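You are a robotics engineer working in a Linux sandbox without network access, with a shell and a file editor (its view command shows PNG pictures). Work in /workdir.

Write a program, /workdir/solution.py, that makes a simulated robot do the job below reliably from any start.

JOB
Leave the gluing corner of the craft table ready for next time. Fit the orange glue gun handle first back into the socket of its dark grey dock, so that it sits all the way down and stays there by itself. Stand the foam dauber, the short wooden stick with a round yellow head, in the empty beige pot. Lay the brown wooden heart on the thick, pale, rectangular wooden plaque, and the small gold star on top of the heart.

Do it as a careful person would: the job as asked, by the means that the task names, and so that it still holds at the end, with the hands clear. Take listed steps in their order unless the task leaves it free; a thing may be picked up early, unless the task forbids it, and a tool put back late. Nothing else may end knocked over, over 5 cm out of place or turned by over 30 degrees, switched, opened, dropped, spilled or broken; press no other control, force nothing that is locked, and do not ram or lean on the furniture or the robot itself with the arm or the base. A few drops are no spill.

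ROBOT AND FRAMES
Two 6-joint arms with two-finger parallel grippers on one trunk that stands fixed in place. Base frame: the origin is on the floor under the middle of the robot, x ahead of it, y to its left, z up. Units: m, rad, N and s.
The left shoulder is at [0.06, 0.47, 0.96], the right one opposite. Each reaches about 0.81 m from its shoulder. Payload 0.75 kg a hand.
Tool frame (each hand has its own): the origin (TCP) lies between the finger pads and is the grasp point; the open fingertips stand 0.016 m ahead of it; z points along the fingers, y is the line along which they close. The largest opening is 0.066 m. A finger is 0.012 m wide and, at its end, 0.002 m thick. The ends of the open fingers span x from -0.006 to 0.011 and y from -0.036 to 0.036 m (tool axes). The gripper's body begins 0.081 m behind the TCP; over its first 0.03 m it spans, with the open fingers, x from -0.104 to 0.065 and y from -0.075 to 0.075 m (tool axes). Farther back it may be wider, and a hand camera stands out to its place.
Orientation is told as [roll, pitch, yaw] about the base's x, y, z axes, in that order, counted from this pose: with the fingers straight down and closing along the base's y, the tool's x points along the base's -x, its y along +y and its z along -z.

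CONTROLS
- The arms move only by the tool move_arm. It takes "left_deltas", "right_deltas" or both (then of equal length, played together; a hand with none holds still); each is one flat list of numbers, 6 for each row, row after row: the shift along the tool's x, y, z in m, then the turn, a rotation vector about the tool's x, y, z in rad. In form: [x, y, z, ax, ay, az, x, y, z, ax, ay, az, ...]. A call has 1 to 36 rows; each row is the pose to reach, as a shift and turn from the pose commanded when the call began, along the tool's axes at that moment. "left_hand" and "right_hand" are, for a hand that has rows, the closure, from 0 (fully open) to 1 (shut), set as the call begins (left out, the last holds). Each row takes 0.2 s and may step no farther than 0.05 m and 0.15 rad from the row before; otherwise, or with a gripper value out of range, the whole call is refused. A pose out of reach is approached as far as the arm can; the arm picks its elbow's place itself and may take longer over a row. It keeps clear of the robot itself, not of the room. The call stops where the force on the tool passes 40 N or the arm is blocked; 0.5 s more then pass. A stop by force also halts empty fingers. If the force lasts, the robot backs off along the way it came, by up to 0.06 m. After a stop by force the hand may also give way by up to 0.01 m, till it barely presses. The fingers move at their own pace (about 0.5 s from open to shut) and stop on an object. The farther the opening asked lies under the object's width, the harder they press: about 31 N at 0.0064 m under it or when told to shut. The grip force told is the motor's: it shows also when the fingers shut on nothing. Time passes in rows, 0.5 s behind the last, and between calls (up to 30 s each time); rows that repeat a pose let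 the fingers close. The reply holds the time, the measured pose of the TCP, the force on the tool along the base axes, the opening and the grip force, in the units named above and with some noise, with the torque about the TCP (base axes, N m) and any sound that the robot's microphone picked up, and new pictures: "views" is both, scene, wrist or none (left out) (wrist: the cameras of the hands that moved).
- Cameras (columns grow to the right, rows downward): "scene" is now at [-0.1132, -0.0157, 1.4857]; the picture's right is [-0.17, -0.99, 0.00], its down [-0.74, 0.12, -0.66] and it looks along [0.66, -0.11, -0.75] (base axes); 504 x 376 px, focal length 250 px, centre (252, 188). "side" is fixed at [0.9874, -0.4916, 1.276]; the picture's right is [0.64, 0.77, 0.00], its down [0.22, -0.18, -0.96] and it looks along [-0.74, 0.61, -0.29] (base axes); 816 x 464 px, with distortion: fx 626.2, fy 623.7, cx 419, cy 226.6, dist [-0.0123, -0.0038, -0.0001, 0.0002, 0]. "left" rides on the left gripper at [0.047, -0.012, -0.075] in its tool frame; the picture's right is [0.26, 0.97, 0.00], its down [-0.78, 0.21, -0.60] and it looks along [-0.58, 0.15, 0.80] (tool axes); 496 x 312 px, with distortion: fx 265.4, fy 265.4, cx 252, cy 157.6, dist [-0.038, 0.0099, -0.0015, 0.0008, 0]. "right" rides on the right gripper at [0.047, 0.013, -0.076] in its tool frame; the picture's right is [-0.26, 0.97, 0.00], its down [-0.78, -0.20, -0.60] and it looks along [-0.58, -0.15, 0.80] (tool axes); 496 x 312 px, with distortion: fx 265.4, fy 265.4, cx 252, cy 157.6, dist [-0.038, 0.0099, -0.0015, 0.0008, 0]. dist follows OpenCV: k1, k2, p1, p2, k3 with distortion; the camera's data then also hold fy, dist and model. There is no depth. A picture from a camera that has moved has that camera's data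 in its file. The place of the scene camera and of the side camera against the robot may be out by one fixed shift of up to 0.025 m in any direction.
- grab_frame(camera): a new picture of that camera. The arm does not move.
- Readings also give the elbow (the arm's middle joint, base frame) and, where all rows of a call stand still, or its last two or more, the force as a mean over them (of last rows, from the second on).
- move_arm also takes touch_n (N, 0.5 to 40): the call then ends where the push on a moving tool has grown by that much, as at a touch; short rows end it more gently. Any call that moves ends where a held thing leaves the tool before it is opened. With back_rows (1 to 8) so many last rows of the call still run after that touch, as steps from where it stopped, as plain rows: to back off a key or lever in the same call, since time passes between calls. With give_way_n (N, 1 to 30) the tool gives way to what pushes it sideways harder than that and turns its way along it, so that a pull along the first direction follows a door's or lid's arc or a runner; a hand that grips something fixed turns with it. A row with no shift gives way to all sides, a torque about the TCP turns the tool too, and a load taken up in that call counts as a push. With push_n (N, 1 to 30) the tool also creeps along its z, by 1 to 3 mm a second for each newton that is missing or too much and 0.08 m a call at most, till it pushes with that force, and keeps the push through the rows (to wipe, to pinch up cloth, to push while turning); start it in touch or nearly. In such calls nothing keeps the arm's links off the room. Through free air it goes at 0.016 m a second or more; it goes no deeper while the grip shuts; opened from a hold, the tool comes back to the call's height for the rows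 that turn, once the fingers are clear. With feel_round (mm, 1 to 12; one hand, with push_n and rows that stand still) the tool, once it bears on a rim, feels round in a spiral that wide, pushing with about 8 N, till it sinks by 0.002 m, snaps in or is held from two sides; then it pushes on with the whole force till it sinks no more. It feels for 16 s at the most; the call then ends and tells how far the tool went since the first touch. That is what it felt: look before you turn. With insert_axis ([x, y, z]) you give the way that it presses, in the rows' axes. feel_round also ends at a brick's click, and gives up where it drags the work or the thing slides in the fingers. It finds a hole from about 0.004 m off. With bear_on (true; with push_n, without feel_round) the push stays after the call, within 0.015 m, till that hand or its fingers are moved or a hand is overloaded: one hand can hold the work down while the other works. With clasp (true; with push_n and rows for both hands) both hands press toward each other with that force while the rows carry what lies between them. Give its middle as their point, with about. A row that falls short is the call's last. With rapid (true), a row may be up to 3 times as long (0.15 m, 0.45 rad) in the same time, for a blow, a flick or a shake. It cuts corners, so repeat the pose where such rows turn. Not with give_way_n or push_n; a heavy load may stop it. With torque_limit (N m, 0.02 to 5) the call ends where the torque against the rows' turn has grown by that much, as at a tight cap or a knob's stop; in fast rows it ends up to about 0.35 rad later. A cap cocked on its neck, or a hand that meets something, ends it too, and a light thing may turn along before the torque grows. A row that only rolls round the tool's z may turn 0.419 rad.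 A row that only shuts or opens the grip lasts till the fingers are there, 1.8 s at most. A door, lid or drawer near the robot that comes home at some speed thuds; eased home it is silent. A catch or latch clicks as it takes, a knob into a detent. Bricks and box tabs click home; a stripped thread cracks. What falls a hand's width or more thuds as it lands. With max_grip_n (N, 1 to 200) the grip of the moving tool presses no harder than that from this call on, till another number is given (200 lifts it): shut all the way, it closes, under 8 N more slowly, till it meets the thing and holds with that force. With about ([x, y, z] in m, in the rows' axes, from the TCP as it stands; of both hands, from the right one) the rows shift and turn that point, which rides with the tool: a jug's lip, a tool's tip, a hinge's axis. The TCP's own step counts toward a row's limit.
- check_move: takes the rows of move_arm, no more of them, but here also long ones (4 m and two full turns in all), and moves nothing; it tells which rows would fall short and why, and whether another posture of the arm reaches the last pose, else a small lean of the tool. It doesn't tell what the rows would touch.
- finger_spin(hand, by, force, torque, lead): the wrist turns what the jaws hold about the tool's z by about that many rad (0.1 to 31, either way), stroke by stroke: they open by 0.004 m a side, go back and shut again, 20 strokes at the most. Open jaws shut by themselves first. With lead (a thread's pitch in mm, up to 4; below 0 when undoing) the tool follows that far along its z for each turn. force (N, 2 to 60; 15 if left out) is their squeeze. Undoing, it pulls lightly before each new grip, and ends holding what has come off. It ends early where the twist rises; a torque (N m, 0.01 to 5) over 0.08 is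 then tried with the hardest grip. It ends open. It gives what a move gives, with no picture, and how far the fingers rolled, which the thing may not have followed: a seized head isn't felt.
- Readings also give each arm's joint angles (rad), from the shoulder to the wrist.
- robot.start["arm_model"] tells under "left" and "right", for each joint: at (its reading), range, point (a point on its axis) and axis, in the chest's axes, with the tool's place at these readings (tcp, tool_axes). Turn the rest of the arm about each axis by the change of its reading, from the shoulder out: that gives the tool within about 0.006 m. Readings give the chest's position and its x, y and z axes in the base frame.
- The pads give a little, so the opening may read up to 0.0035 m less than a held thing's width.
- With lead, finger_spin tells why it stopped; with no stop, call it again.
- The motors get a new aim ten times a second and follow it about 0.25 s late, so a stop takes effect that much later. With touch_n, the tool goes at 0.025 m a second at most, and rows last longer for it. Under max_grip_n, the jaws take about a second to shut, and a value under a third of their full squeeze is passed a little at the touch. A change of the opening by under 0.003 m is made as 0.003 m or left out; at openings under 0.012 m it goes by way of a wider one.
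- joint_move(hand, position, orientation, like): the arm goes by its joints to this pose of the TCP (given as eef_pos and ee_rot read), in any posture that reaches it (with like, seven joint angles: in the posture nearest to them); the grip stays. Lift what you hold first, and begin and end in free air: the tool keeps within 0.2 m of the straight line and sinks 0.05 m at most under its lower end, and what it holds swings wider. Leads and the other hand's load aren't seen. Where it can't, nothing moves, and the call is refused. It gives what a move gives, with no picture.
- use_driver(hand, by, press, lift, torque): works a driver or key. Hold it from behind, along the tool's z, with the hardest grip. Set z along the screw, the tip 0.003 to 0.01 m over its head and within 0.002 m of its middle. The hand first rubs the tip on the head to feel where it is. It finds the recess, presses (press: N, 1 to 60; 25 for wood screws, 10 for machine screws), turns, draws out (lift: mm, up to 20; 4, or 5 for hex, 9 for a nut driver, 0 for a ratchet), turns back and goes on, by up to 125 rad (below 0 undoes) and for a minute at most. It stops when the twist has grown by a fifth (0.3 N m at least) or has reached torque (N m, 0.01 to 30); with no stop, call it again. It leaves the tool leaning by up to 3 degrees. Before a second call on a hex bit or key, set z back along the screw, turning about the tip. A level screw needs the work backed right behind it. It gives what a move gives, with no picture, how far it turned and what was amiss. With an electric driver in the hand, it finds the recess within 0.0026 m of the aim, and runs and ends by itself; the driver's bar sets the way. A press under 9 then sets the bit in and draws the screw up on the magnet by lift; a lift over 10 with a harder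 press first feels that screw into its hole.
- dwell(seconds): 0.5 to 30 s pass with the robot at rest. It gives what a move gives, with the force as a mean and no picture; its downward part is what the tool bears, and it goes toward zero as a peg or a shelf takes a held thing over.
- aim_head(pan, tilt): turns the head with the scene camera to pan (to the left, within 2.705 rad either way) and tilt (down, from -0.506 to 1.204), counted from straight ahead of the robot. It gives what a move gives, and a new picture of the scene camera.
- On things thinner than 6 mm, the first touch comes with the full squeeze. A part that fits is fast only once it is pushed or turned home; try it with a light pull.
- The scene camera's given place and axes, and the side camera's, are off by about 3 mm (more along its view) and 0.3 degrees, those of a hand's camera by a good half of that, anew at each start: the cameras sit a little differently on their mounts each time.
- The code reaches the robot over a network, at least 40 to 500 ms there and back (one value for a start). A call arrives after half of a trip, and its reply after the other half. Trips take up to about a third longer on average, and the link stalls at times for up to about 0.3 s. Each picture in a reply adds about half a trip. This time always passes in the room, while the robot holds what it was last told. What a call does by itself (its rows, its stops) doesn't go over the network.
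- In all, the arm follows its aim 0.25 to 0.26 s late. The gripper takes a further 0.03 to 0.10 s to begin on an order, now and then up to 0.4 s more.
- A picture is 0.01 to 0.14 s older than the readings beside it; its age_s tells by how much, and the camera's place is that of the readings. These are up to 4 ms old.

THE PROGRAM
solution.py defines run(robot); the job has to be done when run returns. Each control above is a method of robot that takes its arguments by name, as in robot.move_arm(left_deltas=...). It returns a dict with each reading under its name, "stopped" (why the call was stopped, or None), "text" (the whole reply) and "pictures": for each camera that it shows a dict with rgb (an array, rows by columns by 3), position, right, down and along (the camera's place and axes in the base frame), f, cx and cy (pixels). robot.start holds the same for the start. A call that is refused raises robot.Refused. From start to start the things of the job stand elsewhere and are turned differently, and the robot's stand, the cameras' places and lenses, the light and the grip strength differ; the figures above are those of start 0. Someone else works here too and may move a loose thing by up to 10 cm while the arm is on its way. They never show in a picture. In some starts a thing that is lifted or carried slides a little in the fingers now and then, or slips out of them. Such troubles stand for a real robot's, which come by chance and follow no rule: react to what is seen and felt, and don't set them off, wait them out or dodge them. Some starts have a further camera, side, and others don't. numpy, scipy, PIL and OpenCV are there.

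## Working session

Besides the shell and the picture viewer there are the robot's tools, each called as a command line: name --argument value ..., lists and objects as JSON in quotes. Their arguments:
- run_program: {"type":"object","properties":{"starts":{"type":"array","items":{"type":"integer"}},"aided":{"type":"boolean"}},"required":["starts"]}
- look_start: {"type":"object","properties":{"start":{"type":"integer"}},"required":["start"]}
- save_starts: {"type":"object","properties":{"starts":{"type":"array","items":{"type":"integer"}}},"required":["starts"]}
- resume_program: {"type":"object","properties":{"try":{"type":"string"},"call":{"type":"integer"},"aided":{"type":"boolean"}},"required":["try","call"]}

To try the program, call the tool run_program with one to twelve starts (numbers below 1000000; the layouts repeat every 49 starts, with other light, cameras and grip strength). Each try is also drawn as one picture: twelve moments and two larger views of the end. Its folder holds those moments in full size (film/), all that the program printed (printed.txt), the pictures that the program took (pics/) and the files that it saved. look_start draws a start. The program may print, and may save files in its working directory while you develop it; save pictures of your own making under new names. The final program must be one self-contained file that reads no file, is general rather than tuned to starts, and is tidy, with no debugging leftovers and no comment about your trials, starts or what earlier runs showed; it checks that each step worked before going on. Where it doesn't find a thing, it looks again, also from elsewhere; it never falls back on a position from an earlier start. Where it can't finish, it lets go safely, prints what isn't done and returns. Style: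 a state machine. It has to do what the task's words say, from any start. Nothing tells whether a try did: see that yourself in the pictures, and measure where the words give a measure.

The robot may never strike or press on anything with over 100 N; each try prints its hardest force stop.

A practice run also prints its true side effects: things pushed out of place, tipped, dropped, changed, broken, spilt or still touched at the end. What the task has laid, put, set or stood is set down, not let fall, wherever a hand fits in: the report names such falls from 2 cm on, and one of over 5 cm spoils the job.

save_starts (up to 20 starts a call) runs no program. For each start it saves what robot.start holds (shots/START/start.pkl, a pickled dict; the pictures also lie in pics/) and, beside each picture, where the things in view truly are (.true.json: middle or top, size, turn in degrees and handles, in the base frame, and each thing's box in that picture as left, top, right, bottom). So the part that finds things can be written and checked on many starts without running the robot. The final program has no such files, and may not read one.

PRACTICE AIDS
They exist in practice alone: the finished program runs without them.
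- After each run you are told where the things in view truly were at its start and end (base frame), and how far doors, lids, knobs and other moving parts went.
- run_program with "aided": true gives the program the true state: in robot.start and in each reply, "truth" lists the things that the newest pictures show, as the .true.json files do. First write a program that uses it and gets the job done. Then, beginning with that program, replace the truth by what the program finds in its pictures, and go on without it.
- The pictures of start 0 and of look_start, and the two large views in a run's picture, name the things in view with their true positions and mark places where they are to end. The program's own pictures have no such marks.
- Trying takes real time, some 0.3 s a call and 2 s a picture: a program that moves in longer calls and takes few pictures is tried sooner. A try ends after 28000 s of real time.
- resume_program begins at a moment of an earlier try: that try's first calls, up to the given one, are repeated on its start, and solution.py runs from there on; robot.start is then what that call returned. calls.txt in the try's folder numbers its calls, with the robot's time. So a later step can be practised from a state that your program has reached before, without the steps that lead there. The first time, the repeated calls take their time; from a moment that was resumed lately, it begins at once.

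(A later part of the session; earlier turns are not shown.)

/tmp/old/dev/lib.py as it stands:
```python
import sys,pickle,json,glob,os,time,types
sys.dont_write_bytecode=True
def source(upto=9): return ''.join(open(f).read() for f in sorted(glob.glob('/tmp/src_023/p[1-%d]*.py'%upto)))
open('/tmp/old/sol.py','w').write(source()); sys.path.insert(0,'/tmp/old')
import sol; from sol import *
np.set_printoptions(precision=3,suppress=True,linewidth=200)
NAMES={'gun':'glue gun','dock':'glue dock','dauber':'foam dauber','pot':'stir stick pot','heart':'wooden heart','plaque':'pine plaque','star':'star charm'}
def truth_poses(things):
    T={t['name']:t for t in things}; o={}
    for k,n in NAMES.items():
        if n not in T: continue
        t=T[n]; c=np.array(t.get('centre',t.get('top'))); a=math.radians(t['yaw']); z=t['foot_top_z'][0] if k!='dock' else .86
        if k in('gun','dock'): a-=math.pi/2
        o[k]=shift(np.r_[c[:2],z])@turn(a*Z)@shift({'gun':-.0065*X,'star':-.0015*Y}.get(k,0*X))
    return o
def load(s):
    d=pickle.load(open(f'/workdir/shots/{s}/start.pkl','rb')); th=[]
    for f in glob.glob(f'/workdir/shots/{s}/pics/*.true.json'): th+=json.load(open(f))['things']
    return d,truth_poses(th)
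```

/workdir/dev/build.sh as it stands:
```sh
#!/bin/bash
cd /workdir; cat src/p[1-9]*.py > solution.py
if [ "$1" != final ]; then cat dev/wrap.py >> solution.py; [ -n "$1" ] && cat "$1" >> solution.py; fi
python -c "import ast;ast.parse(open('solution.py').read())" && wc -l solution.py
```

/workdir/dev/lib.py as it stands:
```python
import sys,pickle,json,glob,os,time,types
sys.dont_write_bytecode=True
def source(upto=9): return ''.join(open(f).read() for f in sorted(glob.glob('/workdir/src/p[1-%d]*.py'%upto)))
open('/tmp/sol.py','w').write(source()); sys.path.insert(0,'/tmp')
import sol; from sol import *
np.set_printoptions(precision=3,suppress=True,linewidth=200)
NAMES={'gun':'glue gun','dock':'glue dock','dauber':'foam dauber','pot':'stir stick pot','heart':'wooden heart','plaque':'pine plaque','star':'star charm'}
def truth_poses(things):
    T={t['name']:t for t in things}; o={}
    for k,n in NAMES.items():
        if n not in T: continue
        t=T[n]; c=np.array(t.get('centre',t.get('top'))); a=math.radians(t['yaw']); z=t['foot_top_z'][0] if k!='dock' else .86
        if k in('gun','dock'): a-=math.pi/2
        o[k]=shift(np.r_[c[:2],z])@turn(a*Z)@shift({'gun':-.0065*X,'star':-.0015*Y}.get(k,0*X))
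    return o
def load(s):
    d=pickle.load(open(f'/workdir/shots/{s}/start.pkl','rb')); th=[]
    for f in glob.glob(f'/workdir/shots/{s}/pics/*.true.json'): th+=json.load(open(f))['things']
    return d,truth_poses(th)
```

```bash
cd /workdir/dev; export PYTHONPATH=.:$PYTHONPATH; cat top.py; cat plan6.py; python top.py 028_start88
```

```text
from rep import *
def last_state(run,name='PLAN',k=-2):
    ev=events(run); st=[e for e in ev if e[0]=='state' and e[2]==name]
    e=st[k] if k<0 else [e for e in st if e[1]==k][-1]
    w,dd,j=pickle.loads(e[3]); W=world(w)
    v=[View('scene',p[2]['scene']) for p in ev if p[0]=='pic' and 'scene' in p[2] and p[1]<=e[1]]; W.overview=v[0]
    W0=world([s for s in ev if s[0]=='see' and s[2]=='scene'][0][6]); W0.prepare(v[0])
    return W,j
def top(W,extra=(),text='',S=900):
    im=np.full((int(.75*S),int(.6*S),3),255,np.uint8)[:, :, :].copy(); im=np.full((int(.55*S),int(.65*S),3),255,np.uint8)
    px=lambda P:np.c_[(0.33-P[:,1])*S,(0.80-P[:,0])*S].astype(np.int32)
    def body(b,T,c):
        for f in b.frames: cv2.polylines(im,[cv2.convexHull(px(apply(T,f)))],True,c,1)
    body(CORNER,W.thing('dock'),(200,200,200)); body(FITTINGS,W.thing('dock'),(150,200,150))
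    for n in W.base: body(SHAPES[n].solids,W.thing(n),(230,90,0) if n=='gun' else (60,60,60))
    for s in SIDES:
        for r in (.6,.7): cv2.circle(im,tuple(map(int,px(SHOULDER[s][None])[0])),int(r*S),(180,180,255),1)
    for b,T,c in extra: body(b,T,c)
    cv2.putText(im,text,(5,15),0,.5,(0,0,0),1); return im
if __name__=='__main__':
    ims=[top(last_state(r)[0],text=r) for r in sys.argv[1:]]; montage(ims,2,'/tmp/v.png')
# planner on recorded and made-up falls of the gun: plan6.py rec | away N | any N
from plan1 import *
step=STEPS[0]; out=Counter(); rng=np.random.default_rng(int(os.environ.get('R',1))); cases=[]; ts=[]; bad=[]
d0,_=load(0)
if sys.argv[1]=='rec':
    cases=[(r,d0,W) for r,W in pickle.load(open('falls.pkl','rb')) if W['gun'][2,2]<.9 and len(W)==7]
elif sys.argv[1]=='bad': cases=pickle.load(open(sys.argv[2],'rb'))
else:
    sh=SHAPES['gun']
    while len(cases)<int(sys.argv[2]):
        s=int(rng.integers(40)); d,W0=load(s)
        if len(W0)<7: continue
        W=dict(W0); g=W0['gun']
        for _ in range(50):
            if sys.argv[1]=='away': W['gun']=shift(g[:3,3]+np.r_[rng.normal(-.005,.025),rng.normal(.015,.025),0])@turn(rng.normal(88,16)*DEG*Z)@sh.rests[1]
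            elif sys.argv[1]=='mid': W['gun']=shift(np.r_[.44+rng.normal(0,.03),g[1,3]+rng.normal(.02,.05),TABLE])@turn(rng.normal(130,35)*DEG*Z)@sh.rests[rng.integers(1,3)]
            elif sys.argv[1]=='near': W['gun']=shift(g[:3,3]+np.r_[rng.normal(-.03,.03),rng.normal(.0,.025),0])@turn(rng.normal(92,16)*DEG*Z)@sh.rests[2]
            else: W['gun']=shift(g[:3,3]+np.r_[rng.normal(-.03,.04),rng.normal(.0,.03),0])@turn(rng.normal(92,16)*DEG*Z)@sh.props[rng.integers(2)]
            if clear(W,'gun',.002): cases.append((s,d,W)); break
for name,d,W in cases:
    W=dict(W); W1=dict(W); r=''; info=[]
    for i in range(6):
        t=time.time(); w=mk(d,W); P=CarryPlanner(w,step); leg=P.plan(); ts.append(time.time()-t)
        if leg is None:
            push=P.plan_push()
            if push is None: r+='x'; break
            r+='p'; W['gun']=shift(PUSH*unit(push.stroke))@W['gun']; continue
        z=apply(leg.grasp,PAD[None])[0][2]; r+=leg.side[0].upper() if W['gun'][2,2]>.9 else leg.side[0]+('b' if z>.1 else 'h' if z>.04 else 'f')
        if leg.dragged: r+='~ '; info.append((difference(leg.stop,W['gun'])[[0,1,5]]*(100,100,57.3)).round().tolist()); W['gun']=leg.stop; continue
        w.q[leg.side]=joint_angles(leg.side,shift(.04*Z)@W['gun']@leg.grasp); w.hold('gun',leg.side,inv(leg.grasp)); P=CarryPlanner(w,step)
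        if P.end_of(leg,leg.grasp) is None:
            pose,leg=P.handover(leg.side,leg.grasp)
            if leg is None: r+='!'; break
            r+='>'+leg.side[0].upper(); info.append((pose[:3,3]*100).round().tolist()+[round(math.acos(pose[2,2])/DEG)])
        if leg.stop is None: break
        if leg.stop[2,2]<.9: r+='_'
        W['gun']=leg.stop; r+=' '
    out[r]+=1; g=W1['gun']
    print(name,r,info,(g[:2,3]*1000).round(),'z',g[:3,2].round(2),'dock',(W['dock'][:2,3]*1000).round(),'%.0fs'%max(ts[-i-1:]),flush=True)
    if r[-1] in 'xp!': bad.append((name,d,W1))
print(dict(out),'time',np.percentile(ts,[50,90,100]).round(1)); pickle.dump(bad,open('/tmp/bad_%s.pkl'%sys.argv[1],'wb'))
```

```bash
cd /workdir; cat src/p2_shapes.py
```

```text
# ---------------------------------------------------------------------------------- the things

# Ranges of log brightness, log red/green and log green/blue, each against the table's colour.
# Further sets of ranges are for the look of a surface that mirrors the light or lies in shadow.
PALE = ((-0.25, 0.20), (-0.06, 0.10), (-0.10, 0.14))
BLACK, GREY = ((-2.50, -0.75), (-0.25, 0.35), (-0.45, 0.20)), ((-1.50, -0.12), (-0.22, 0.14), (-0.45, 0.02))
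ORANGE = [((-0.85, 0.15), (0.16, 0.95), (0.14, 0.90)), ((0.05, 0.30), (0.08, 0.20), (0.14, 0.40))]
COLOURS = {
    'orange': ORANGE,
    'copper': [*ORANGE, ((-1.30, -0.10), (0.25, 0.95), (0.28, 1.00))],
    'gold': [((-0.90, 0.25), (-0.10, 0.60), (0.23, 1.40)), ((0.12, 0.30), (-0.20, -0.05), (-0.25, -0.05)),
             ((-1.70, -0.90), (0.00, 0.50), (0.50, 1.40))],
    'dark': [BLACK, GREY],
    'black': [BLACK],
    'grey': [GREY],
    'yellow': [((-0.80, 0.20), (-0.10, 0.40), (0.33, 1.40))],
    'beige': [((-0.90, 0.10), (0.02, 0.45), (0.05, 0.58))],
    'shade': [((-2.20, -0.35), (0.02, 0.45), (-0.08, 0.45))],
    'brown': [((-0.95, -0.08), (0.15, 0.65), (-0.08, 0.30))],
    'plain': [((-1.60, 0.30), (-0.25, 0.65), (-0.45, 0.16))],
    'pale': [PALE],
    'pine': [PALE, ((-0.30, -0.05), (0.02, 0.20), (0.04, 0.27)), ((-0.70, -0.25), (0.10, 0.30), (0.05, 0.30))],
}
SMOOTH, CREASE, TUBE = range(3)


class Shape:
    """A thing's bodies, sample points on its edges, and spots of known colour.

    An edge sample has a direction, the normals of the two faces that meet there and a radius of rounding.
    """

    def __init__(self, symmetry=1):
        self.symmetry = symmetry
        self.rests = [np.eye(4)]   # the ways in which it can be set down
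        self.props = []            # and further ways in which it may end up after a fall
        self._bodies, self._edges, self._spots = [], [], []

    def line(self, a, b, normal1, normal2, count, radius=0.0, kind=CREASE):
        for u in (np.arange(count) + 0.5) / max(count, 1):
            self._edges.append(np.r_[a + (b - a) * u, unit(b - a), normal1, normal2, radius, kind])

    def ring(self, centre, axis, size, count, radius=0.0, kind=SMOOTH, facing=1):
        for out in circle(axis, count):
            self._edges.append(np.r_[centre + (size - radius) * out - radius * axis, np.cross(axis, out),
                                     axis, facing * out, radius, kind])

    def box(self, low, high, counts=(0, 0, 0), radius=0.0, kind=SMOOTH):
        low, high = np.array(low), np.array(high)
        self._bodies.append(corners(low + 0.2 * radius, high - 0.2 * radius))
        half = np.diag((high - low) / 2 - radius)
        for k, a, b in itertools.product(range(3), (-1, 1), (-1, 1)):
            u, v = a * half[k - 1], b * half[k - 2]
            middle = (low + high) / 2 + u + v
            self.line(middle - half[k], middle + half[k], unit(u), unit(v), counts[k], radius, kind)

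    def rod(self, a, b, size, count=0, rim=(0, 0), radius=0.001):
        a, b = np.array(a), np.array(b)
        axis = unit(b - a)
        self._bodies.append(np.vstack([end + size * circle(axis, 12) for end in (a, b)]))
        for sign, end, samples in zip((-1, 1), (a, b), rim):
            self.line(a, b, sign * axis, 0 * axis, count, size, TUBE)
            self.ring(end, sign * axis, size, samples, radius)

    def cone(self, ends, sizes, count):
        """A cone whose ends are square to the x axis."""
        base, tip = (end + size * circle(X, 12) for end, size in zip(np.array(ends), sizes))
        faces = unit(np.cross(np.roll(base, -1, 0) - base, tip - base))
        self._bodies.append(np.vstack([base, tip]))
        for k in range(12):
            self.line(base[k], tip[k], faces[k - 1], faces[k], count, kind=SMOOTH)

    def outline(self, points, top, spacing, bottom=None):
        """The upper, and maybe the lower, edges of a wall that runs anticlockwise through the points."""
        for a, b in zip(points, np.roll(points, -1, 0)):
            out, count = np.cross(unit(b - a), Z), math.ceil(norm(b - a) / spacing)
            self.line(a + top * Z, b + top * Z, Z, out, count)
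            if bottom is not None:
                self.line(a + bottom * Z, b + bottom * Z, -Z, out, count, kind=SMOOTH)

    def slab(self, points, top):
        self._bodies.append(np.vstack([points, points + top * Z]))

    def spots(self, colour, points, depth=0.0):
        """Points that show in this colour; they lie up to depth under the surface."""
        self._spots += [np.r_[point, depth, list(COLOURS).index(colour)] for point in points]

    def finish(self):
        edges, spots = np.array(self._edges), np.array(self._spots)
        self.point, self.along, self.normal1, self.normal2 = np.hsplit(edges[:, :12], 4)
        self.radius, self.kind = edges[:, 12], edges[:, 13]
        self.spot, self.spot_depth, self.spot_colour = spots[:, :3], spots[:, 3], spots[:, 4].astype(int)
        self.solids = Solids(self._bodies)
        self.height = self.solids.corners[:, 2].max()
        self.middle = self.solids.points.mean(0)
        self.is_flat = self.height < 0.02
        self.extent = norm(self.solids.points[:, :2], axis=1).max()
        return self

    def contour(self, eye):
        """The points and directions of the edges that face the eye."""
        sight = unit(eye - self.point)
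        a, b = (self.normal1 * sight).sum(1), (self.normal2 * sight).sum(1)
        tube, crease = self.kind == TUBE, (self.kind == CREASE) & (a > 0) & (b > 0)
        between, out = unit(self.normal1 + self.normal2), unit(np.cross(self.along, sight))
        out *= np.sign((np.where(tube[:, None], self.along, out) * between).sum(1))[:, None]
        points = self.point + self.radius[:, None] * np.where(crease[:, None], between, out)
        shown = tube | crease | (a * b < 0)
        return points[shown], self.along[shown]


def rectangle(x0, x1, half_width):
    return np.array([(x0, -half_width, 0), (x1, -half_width, 0), (x1, half_width, 0), (x0, half_width, 0)])


BARREL_HEIGHT, BARREL_RADIUS = 0.1186, 0.0188
SOCKET_FLOOR, SOCKET_RIM = 0.016, 0.042
POT_FLOOR, POT_RIM = 0.004, 0.080
HEART_TOP, PLAQUE_TOP, STAR_TOP = 0.010, 0.014, 0.004
TRIGGER = np.linspace((0.0315, 0, 0.060), (0.0315, 0, 0.095), 8)
HALF_HEART = np.array([(0, -34.4, 0), (35.9, 4.2, 0), (37.4, 8, 0), (38.3, 12.5, 0), (37.6, 16.8, 0), (30.6, 29.6, 0),
                       (26.2, 33.1, 0), (21, 34.6, 0), (15.5, 33.3, 0), (0, 23, 0)]) / 1000


def gun_shape():
    """Origin under the middle of the foot, x toward the nozzle."""
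    shape, z = Shape(), BARREL_HEIGHT
    shape.box((-0.025, -0.015, 0), (0.025, 0.015, 0.030), (8, 6, 4), 0.003)
    shape.box((-0.0186, -0.0128, 0.028), (0.0168, 0.0128, z), (0, 0, 12), 0.007)
    shape.rod((-0.0398, 0, z), (0.0703, 0, z), BARREL_RADIUS, 16, (24, 24), 0.003)
    shape.box((0.027, -0.006, 0.060), (0.036, 0.006, 0.100))
    shape.cone([(0.0703, 0, z - 0.0025), (0.0971, 0, z - 0.0147)], (0.0122, 0.0013), 8)
    shape.rod((-0.085, 0, z), (-0.040, 0, z), 0.0055)
    on_axis = np.linspace((-0.03, 0, z), (0.06, 0, z), 12)
    shape.spots('orange', on_axis + 0.011 * np.tile(circle(X, 4), (3, 1)), 0.035)
    shape.spots('orange', [(0, 0, h) for h in np.linspace(0.045, 0.09, 4)], 0.03)
    shape.spots('dark', [(x, y, 0.015) for x in (-0.017, 0, 0.017) for y in (-0.007, 0.007)], 0.025)
    shape.spots('copper', np.linspace((0.077, 0, z - 0.0055), (0.085, 0, z - 0.009), 3), 0.016)
    shape.rests += [shift(0.015 * Z) @ turn(sign * 88 * DEG * X) for sign in (1, -1)]
    shape.props += [turn(tilt * DEG * Y) @ shift(-edge * X) for tilt, edge in ((55, 0.024), (-62, -0.024))]
    return shape.finish()


def dock_shape():
    """Origin on the table under the middle of the socket, x toward the drip pad."""
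    shape = Shape()
    shape.box((-0.0615, -0.0603, 0), (0.1403, 0.0603, 0.0115), (20, 12, 0), 0.003)
    shape.box((-0.0322, -0.0218, 0.004), (0.0322, 0.0218, SOCKET_RIM), (8, 6, 4), 0.003)
    shape.box((0.045, -0.053, 0.010), (0.075, -0.030, 0.026))
    shape.outline(rectangle(-0.0295, 0.0295, 0.019)[::-1], SOCKET_RIM, 0.007)
    shape.outline(rectangle(0.067, 0.130, 0.030), 0.015, 0.008)
    shape.spots('orange', grid((0.08, -0.018), (0.12, 0.018), 0.018) + 0.015 * Z)
    shape.spots('grey', [(x, y, 0.013) for x in (-0.05, -0.01, 0.03, 0.09, 0.125) for y in (-0.046, 0.046)])
    shape.spots('black', [(x, 0, SOCKET_RIM) for x in (-0.015, 0, 0.015)])
    return shape.finish()


def dauber_shape():
    shape = Shape(symmetry=0)
    shape.rod((0, 0, 0), (0, 0, 0.0214), 0.0177, 4, (24, 24), 0.002)
    shape.rod((0, 0, 0.0214), (0, 0, 0.100), 0.0076, 16, (0, 12))
    shape.spots('yellow', 0.011 * circle(Z, 8) + 0.011 * Z, 0.022)
    shape.spots('beige', [h * Z for h in np.linspace(0.04, 0.094, 6)], 0.025)
    shape.rests.append(shift(0.0203 * Z) @ turn(97.4 * DEG * Y))
    return shape.finish()


def pot_shape():
    shape = Shape(symmetry=0)
    shape.rod((0, 0, 0), (0, 0, POT_RIM), 0.0274, 10, (0, 24))
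    shape.ring(0 * Z, -Z, 0.0259, 24, 0.001)
    shape.ring(POT_RIM * Z, Z, 0.0243, 32, kind=CREASE, facing=-1)
    shape.spots('shade', 0.013 * circle(Z, 6) + POT_RIM * Z)
    shape.spots('beige', np.vstack([0.022 * circle(Z, 8) + h * Z for h in (0.015, 0.035)]), 0.012)
    return shape.finish()


def heart_shape():
    """The y axis points from the tip to the notch."""
    shape = Shape()
    shape.outline(np.vstack([HALF_HEART, HALF_HEART[-2:0:-1] * (-1, 1, 1)]), HEART_TOP, 0.005, bottom=0)
    for half in (HALF_HEART, HALF_HEART * (-1, 1, 1)):
        shape.slab(half, HEART_TOP)
        shape.spots('brown', 0.7 * np.vstack([half[[1, 4, 6]], np.linspace(half[0], half[1], 4)[:3]]) + HEART_TOP * Z)
    return shape.finish()


def plaque_shape():
    shape = Shape(symmetry=2)
    shape.box((-0.0546, -0.0422, 0), (0.0546, 0.0422, PLAQUE_TOP), (16, 12, 0), 0.001, CREASE)
    shape.spots('pine', grid((-0.045, -0.03), (0.045, 0.03), 0.03) + PLAQUE_TOP * Z)
    return shape.finish()


def star_shape():
    """One of the five tips points along y."""
    shape = Shape(symmetry=5)
    angles = np.radians(90 + 36 * np.arange(10))
    points = np.c_[np.cos(angles), np.sin(angles), 0 * angles] * np.tile([0.0192, 0.0087], 5)[:, None]
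    shape.outline(points, STAR_TOP, 0.005, bottom=0)
    for k in range(0, 10, 2):
        shape.slab(np.array([points[k - 1], points[k], points[k + 1], -0.3 * points[k]]), STAR_TOP)
    shape.spots('gold', np.vstack([0.35 * points[::2], 0 * Z]) + STAR_TOP * Z)
    shape.spots('plain', 2.3 * points[1::2] + STAR_TOP * Z)
    return shape.finish()


SHAPES = {'dock': dock_shape(), 'gun': gun_shape(), 'heart': heart_shape(), 'pot': pot_shape(),
          'dauber': dauber_shape(), 'plaque': plaque_shape(), 'star': star_shape()}

# A step puts a thing on a support, with its origin at seat in the support's frame. On its way there it
# passes a rim of that height over the seat, and it counts as done within play of the seat.
Step = namedtuple('Step', 'thing support seat rim play words')
STEPS = (
    Step('gun', 'dock', SOCKET_FLOOR * Z, SOCKET_RIM - SOCKET_FLOOR, 0.008, 'the glue gun in its dock'),
    Step('dauber', 'pot', POT_FLOOR * Z, POT_RIM - POT_FLOOR, 0.018, 'the foam dauber in the pot'),
    Step('heart', 'plaque', PLAQUE_TOP * Z, 0.0, 0.014, 'the heart on the plaque'),
    Step('star', 'heart', HEART_TOP * Z + 0.002 * Y, 0.0, 0.011, 'the star on the heart'),
)
HOVER = 0.022   # how far over the rim a thing arrives
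SUPPORT = {step.thing: step.support for step in STEPS}
CONTAINER = {step.thing: step.support for step in STEPS if step.rim}
# What else than the table a thing may be found on, and how high.
BEARERS = {'gun': [('dock', SOCKET_FLOOR), ('dock', 0.012)],
           'dauber': [('pot', POT_FLOOR), ('dock', 0.012)],
           'heart': [('plaque', PLAQUE_TOP), ('dock', 0.012)],
           'star': [('heart', HEART_TOP), ('plaque', PLAQUE_TOP), ('dock', 0.012)]}

# The table's fittings, in the dock's frame: the corner of its top, the racks with cards and seals,
# and the spaces of the tall tools and of the dock's cord.
TABLE_EDGES = np.array([0.32, 0.30])
CORNER = Solids([corners((-0.14, -0.21, -1), (*TABLE_EDGES, 1))], 1.0)
TABLE_RIMS = [np.linspace((*TABLE_EDGES, 0), (*TABLE_EDGES, 0) - 0.5 * axis, 20) for axis in (X, Y)]
RACKS = [corners((-0.3, -0.2, -0.1), (0.045, -0.075, 0.016)), corners((0.11, -0.195, -0.1), (0.29, -0.145, 0.016))]
FITTINGS = Solids(RACKS + [corners((-0.6, -1.0, -0.1), (0.36, -0.33, 0.25)),
                           corners((-0.5, -0.1, -0.1), (-0.08, 0.1, 0.11))], 1.0)

# ---------------------------------------------------------------------------------- grasps

# Tool poses in a thing's frame, their costs, and the shifts from which the fingers slide in level;
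# the openings to come and to go with; the range of widths that a good hold reads; and the squeeze.
Grasps = namedtuple('Grasps', 'poses costs entries opening release widths force')
PAD = np.array([0.003, 0, 0.004])
LOOSE = 1000   # added to the cost of a grasp that is good only for dragging


def pinch(heading, tilt, flip):
    """The tool pointing down, its tip swung by tilt toward the heading, and maybe turned half round."""
    return turn(heading * Z) @ turn(-tilt * Y) @ FINGERS_DOWN @ turn(flip * math.pi * Z)


def flat_pinch(point, heading, tilt, flip, thickness):
    """A pinch of a flat thing, and how far its fingers reach back and ahead of the point within that thickness.

    The lowest corners of the fingertips are at the height of the point.
    """
    tool = pinch(heading, tilt, flip)
    face = apply(tool, FINGER_FACE)
    lowest = face[:, 2].min()
    along = face[face[:, 2] < lowest + thickness] @ (math.cos(heading), math.sin(heading), 0)
    return shift(point - lowest * Z) @ tool, along.min(), along.max()


def gun_grasps():
    """Across the barrel, the foot or the lower handle, with the closing fingers clear of the parts next to that."""
    foot, handle, _, trigger = (Solids([frame], 1.0) for frame in SHAPES['gun'].solids.frames[:4])

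    def clears(tool, parts, openings, margin):
        faces = np.vstack([apply(T, FINGER_FACE) for opening in openings for T in finger_poses(tool, opening)])
        return all(part.gap(faces) > margin for part in parts)

    rolls = [0] + [sign * roll for roll in (12, 24, 36, 48, 60, 72, 78, 84, 90, 102) for sign in (1, -1)]
    for x, pitch, roll, flip in itertools.product(np.arange(-0.03, 0.061, 0.01), range(-70, 71, 10), rolls, (0, 1)):
        on_barrel = shift((x, 0, BARREL_HEIGHT)) @ turn(roll * DEG * X)
        tool = on_barrel @ pinch(0, pitch * DEG, flip) @ shift(-PAD + 0.002 * Z)
        if clears(tool, (handle, trigger), [2 * BARREL_RADIUS], 0.0):
            yield tool, ((x - 0.01) / 0.03) ** 2 + (pitch / 55) ** 2 + min((roll / 30) ** 2, 3) + 0.3 * flip, 0 * X
    for heading, tilt, flip in itertools.product((90, -90), range(36, 145, 6), (0, 1)):
        tool = pinch(heading * DEG, tilt * DEG, flip) @ shift(-PAD - 0.002 * Z)
        cost = ((tilt - 90) / 45) ** 2 + 0.3 * flip
        for skew in range(-40, 41, 10):
            yield shift(0.015 * Z) @ turn(skew * DEG * Y) @ tool, cost + 7 + abs(skew) / 8 + LOOSE * bool(skew), 0 * X
        for on_handle in (shift((-0.001, 0, height)) @ tool for height in (0.045, 0.048, 0.051)):
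            if clears(on_handle, (foot, trigger), (0.035, 0.06), 0.002):
                yield on_handle, cost + 5, 0 * X


def dauber_grasps():
    """Across the stick near its end; less deep, or nearer the head, for a dauber that lies on the table."""
    for heading, tilt, flip in itertools.product(range(0, 360, 15), range(0, 141, 10), (0, 1)):
        tool, cost = pinch(heading * DEG, tilt * DEG, flip) @ shift(-PAD), min(((tilt - 10) / 35) ** 2, 4) + 0.6 * flip
        if tilt <= 80:
            yield shift(0.088 * Z) @ tool @ shift(-0.002 * Z), cost, 0 * X
        if tilt >= 30:
            yield shift(0.088 * Z) @ tool @ shift(-0.006 * Z), cost + 1, 0 * X
            yield shift(0.055 * Z) @ tool @ shift(-0.005 * Z), cost + 1, 0 * X


def heart_grasps():
    """The heart is as wide as the fingers open. They take the slim wedge between a lobe and the side opposite."""
    for sign, tilt, flip in itertools.product((1, -1), range(-35, 46, 5), (0, 1)):
        heading, middle = (90 + 35 * sign) * DEG, (0.0078 * sign, 0.0039, 0.0015)
        tool, _, ahead = flat_pinch(middle, heading, tilt * DEG, flip, 0.008)
        inward, leftward, _ = turn(heading * Z)[:3, :3].T
        yield (shift(-ahead * inward) @ tool, ((tilt - 10) / 22) ** 2 + 0.5 * flip,
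               -0.022 * inward + 0.002 * sign * leftward)


def star_grasps():
    """Across the star, square to one of its tips, where it is narrowest to the touch."""
    for heading, tilt, flip in itertools.product(range(18, 360, 36), range(-40, 41, 5), (0, 1)):
        tool, back, ahead = flat_pinch(0 * Z, 0, tilt * DEG, flip, 0.003)
        yield turn(heading * DEG * Z) @ shift(-(back + ahead) / 2 * X) @ tool, (tilt / 15) ** 2 + 0.5 * flip, 0 * X


def entry_pose(name, thing, tool):
    """The pose at which the open fingers come down beside a thing, to hold it with the tool at the given pose."""
    grasps, grasp = GRASPS[name], inv(thing) @ tool
    nearest = norm(grasps.poses[:, :3, :3] - grasp[:3, :3], axis=(1, 2)).argmin()
    return shift(thing[:3, :3] @ grasps.entries[nearest]) @ tool


def grasp_set(name, candidates, opening, *rest):
    """Those of the candidates in which the open hand is clear of the thing itself."""
    points = SHAPES[name].solids.points
    kept = [(tool, cost, entry) for tool, cost, entry in candidates
            if HAND_BODY.gap(apply(inv(tool), points)) > 0.007
            and all(FINGER_BODY.gap(apply(inv(T), points - entry)) > 0.0025 for T in finger_poses(tool, opening))]
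    return Grasps(*(np.array(column) for column in zip(*kept)), opening, *rest)


GRASPS = {'gun': grasp_set('gun', gun_grasps(), OPEN, OPEN, (0.028, 0.061), 200),
          'dauber': grasp_set('dauber', dauber_grasps(), 0.058, 0.034, (0.008, 0.020), 200),
          'heart': grasp_set('heart', heart_grasps(), OPEN, OPEN, (0.050, 0.067), 20),
          'star': grasp_set('star', star_grasps(), 0.054, 0.044, (0.022, 0.037), 200)}
```

View /tmp/v.png

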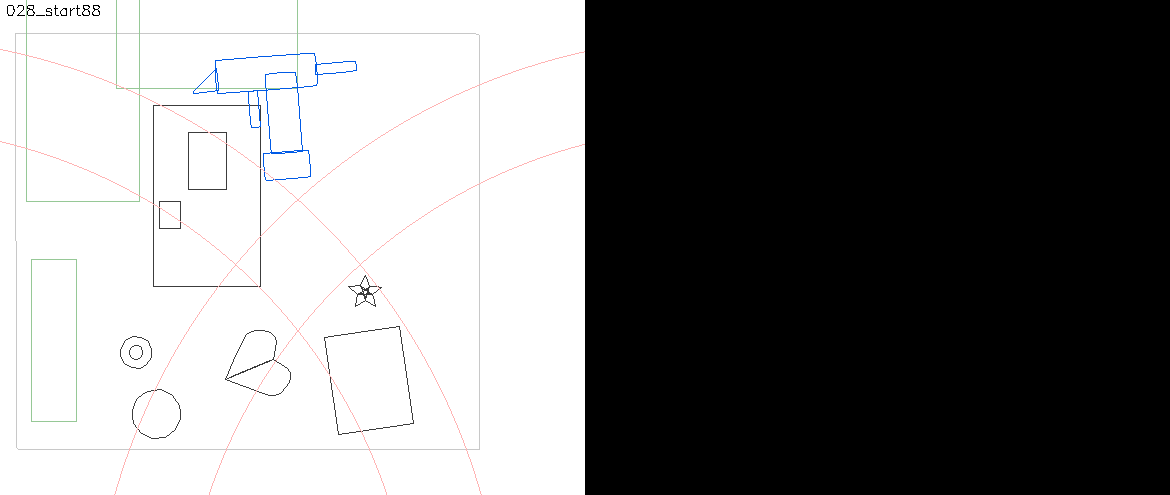

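```bash
cd /workdir; ls runs/028_start88; cat dev/plan1.py
```

```text
calls.txt
ev.pkl
film
film.png
log.txt
pics
printed.txt
solution.py
# planner coverage with moved things
from lib import *
def bare(s,name):
    G=grid(*WORK_AREA,.025)+TABLE*Z; L=apply(inv(s.thing('dock')),G)
    return [np.r_[s.thing(name)[:2,3],TABLE]]+list(G[(L[:,1]<.25)&(L[:,1]>-.1)&(L[:,0]<.28)&(L[:,0]>-.03)&(FITTINGS.gaps(L)>.04)])
World.bare_spots=bare
def clear(W,n,m):
    P=apply(W[n],SHAPES[n].solids.points); L=apply(inv(W['dock']),P)
    if CORNER.gaps(L).max()>-.005 or FITTINGS.gap(L)<m: return False
    return all(min(SHAPES[o].solids.gap(apply(inv(W[o]),P)),SHAPES[n].solids.gap(apply(inv(W[n])@W[o],SHAPES[o].solids.points)))>m for o in W if o!=n)
def mk(d,W):
    w=World(d)
    for s in SIDES: w.q[s]=PARKED.copy()
    for n in W: w.put(n,W[n],NEWLY_FOUND)
    return w
if __name__=='__main__':
  k=int(sys.argv[1]); rng=np.random.default_rng(1); step=STEPS[k]; out=Counter(); bad=[]
  for s in range(40):
    d,W0=load(s)
    if len(W0)<7: continue
    for st in STEPS[:k]: W0[st.thing]=W0[st.support]@shift(st.seat)
    for mv in [None]+[step.thing]*int(sys.argv[2])+[step.support]*(k in (1,2))*int(sys.argv[3]):
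        W=dict(W0)
        if mv:
            for _ in range(100):
                a=rng.uniform(0,7); W[mv]=nudge(W0[mv],np.r_[rng.uniform(.03,.1)*np.array([math.cos(a),math.sin(a)]),0,0,0,rng.uniform(-.4,.4)])
                if clear(W,mv,.012): break
            else: continue
        t=time.time(); leg=CarryPlanner(mk(d,W),step).plan(); r='none' if leg is None else 'relay' if leg.relay else leg.side; out[mv,r]+=1
        if leg is None: bad.append((s,mv,W)); print(s,mv,W[step.thing][:2,3],round(math.atan2(W[step.thing][1,0],W[step.thing][0,0])/DEG),W[step.support][:2,3],flush=True)
  print(step.thing,sorted(out.items(),key=str)); pickle.dump(bad,open('/tmp/bad%d.pkl'%k,'wb'))
```

```bash
cd /workdir; awk 'length>120{print FILENAME": "FNR": "length}' src/*.py; cp -r src /tmp/src_028; dev/build.sh; timeout 500 python dev/fake.py 2 3 2>&1 | tail -5
```

```text
src/p5_planning.py: 297: 122
2499 solution.py
The gluing corner is ready.
2 calls 165 pics 63 robot 291s cpu 15s
The gluing corner is ready.
3 calls 139 pics 52 robot 245s cpu 11s
```

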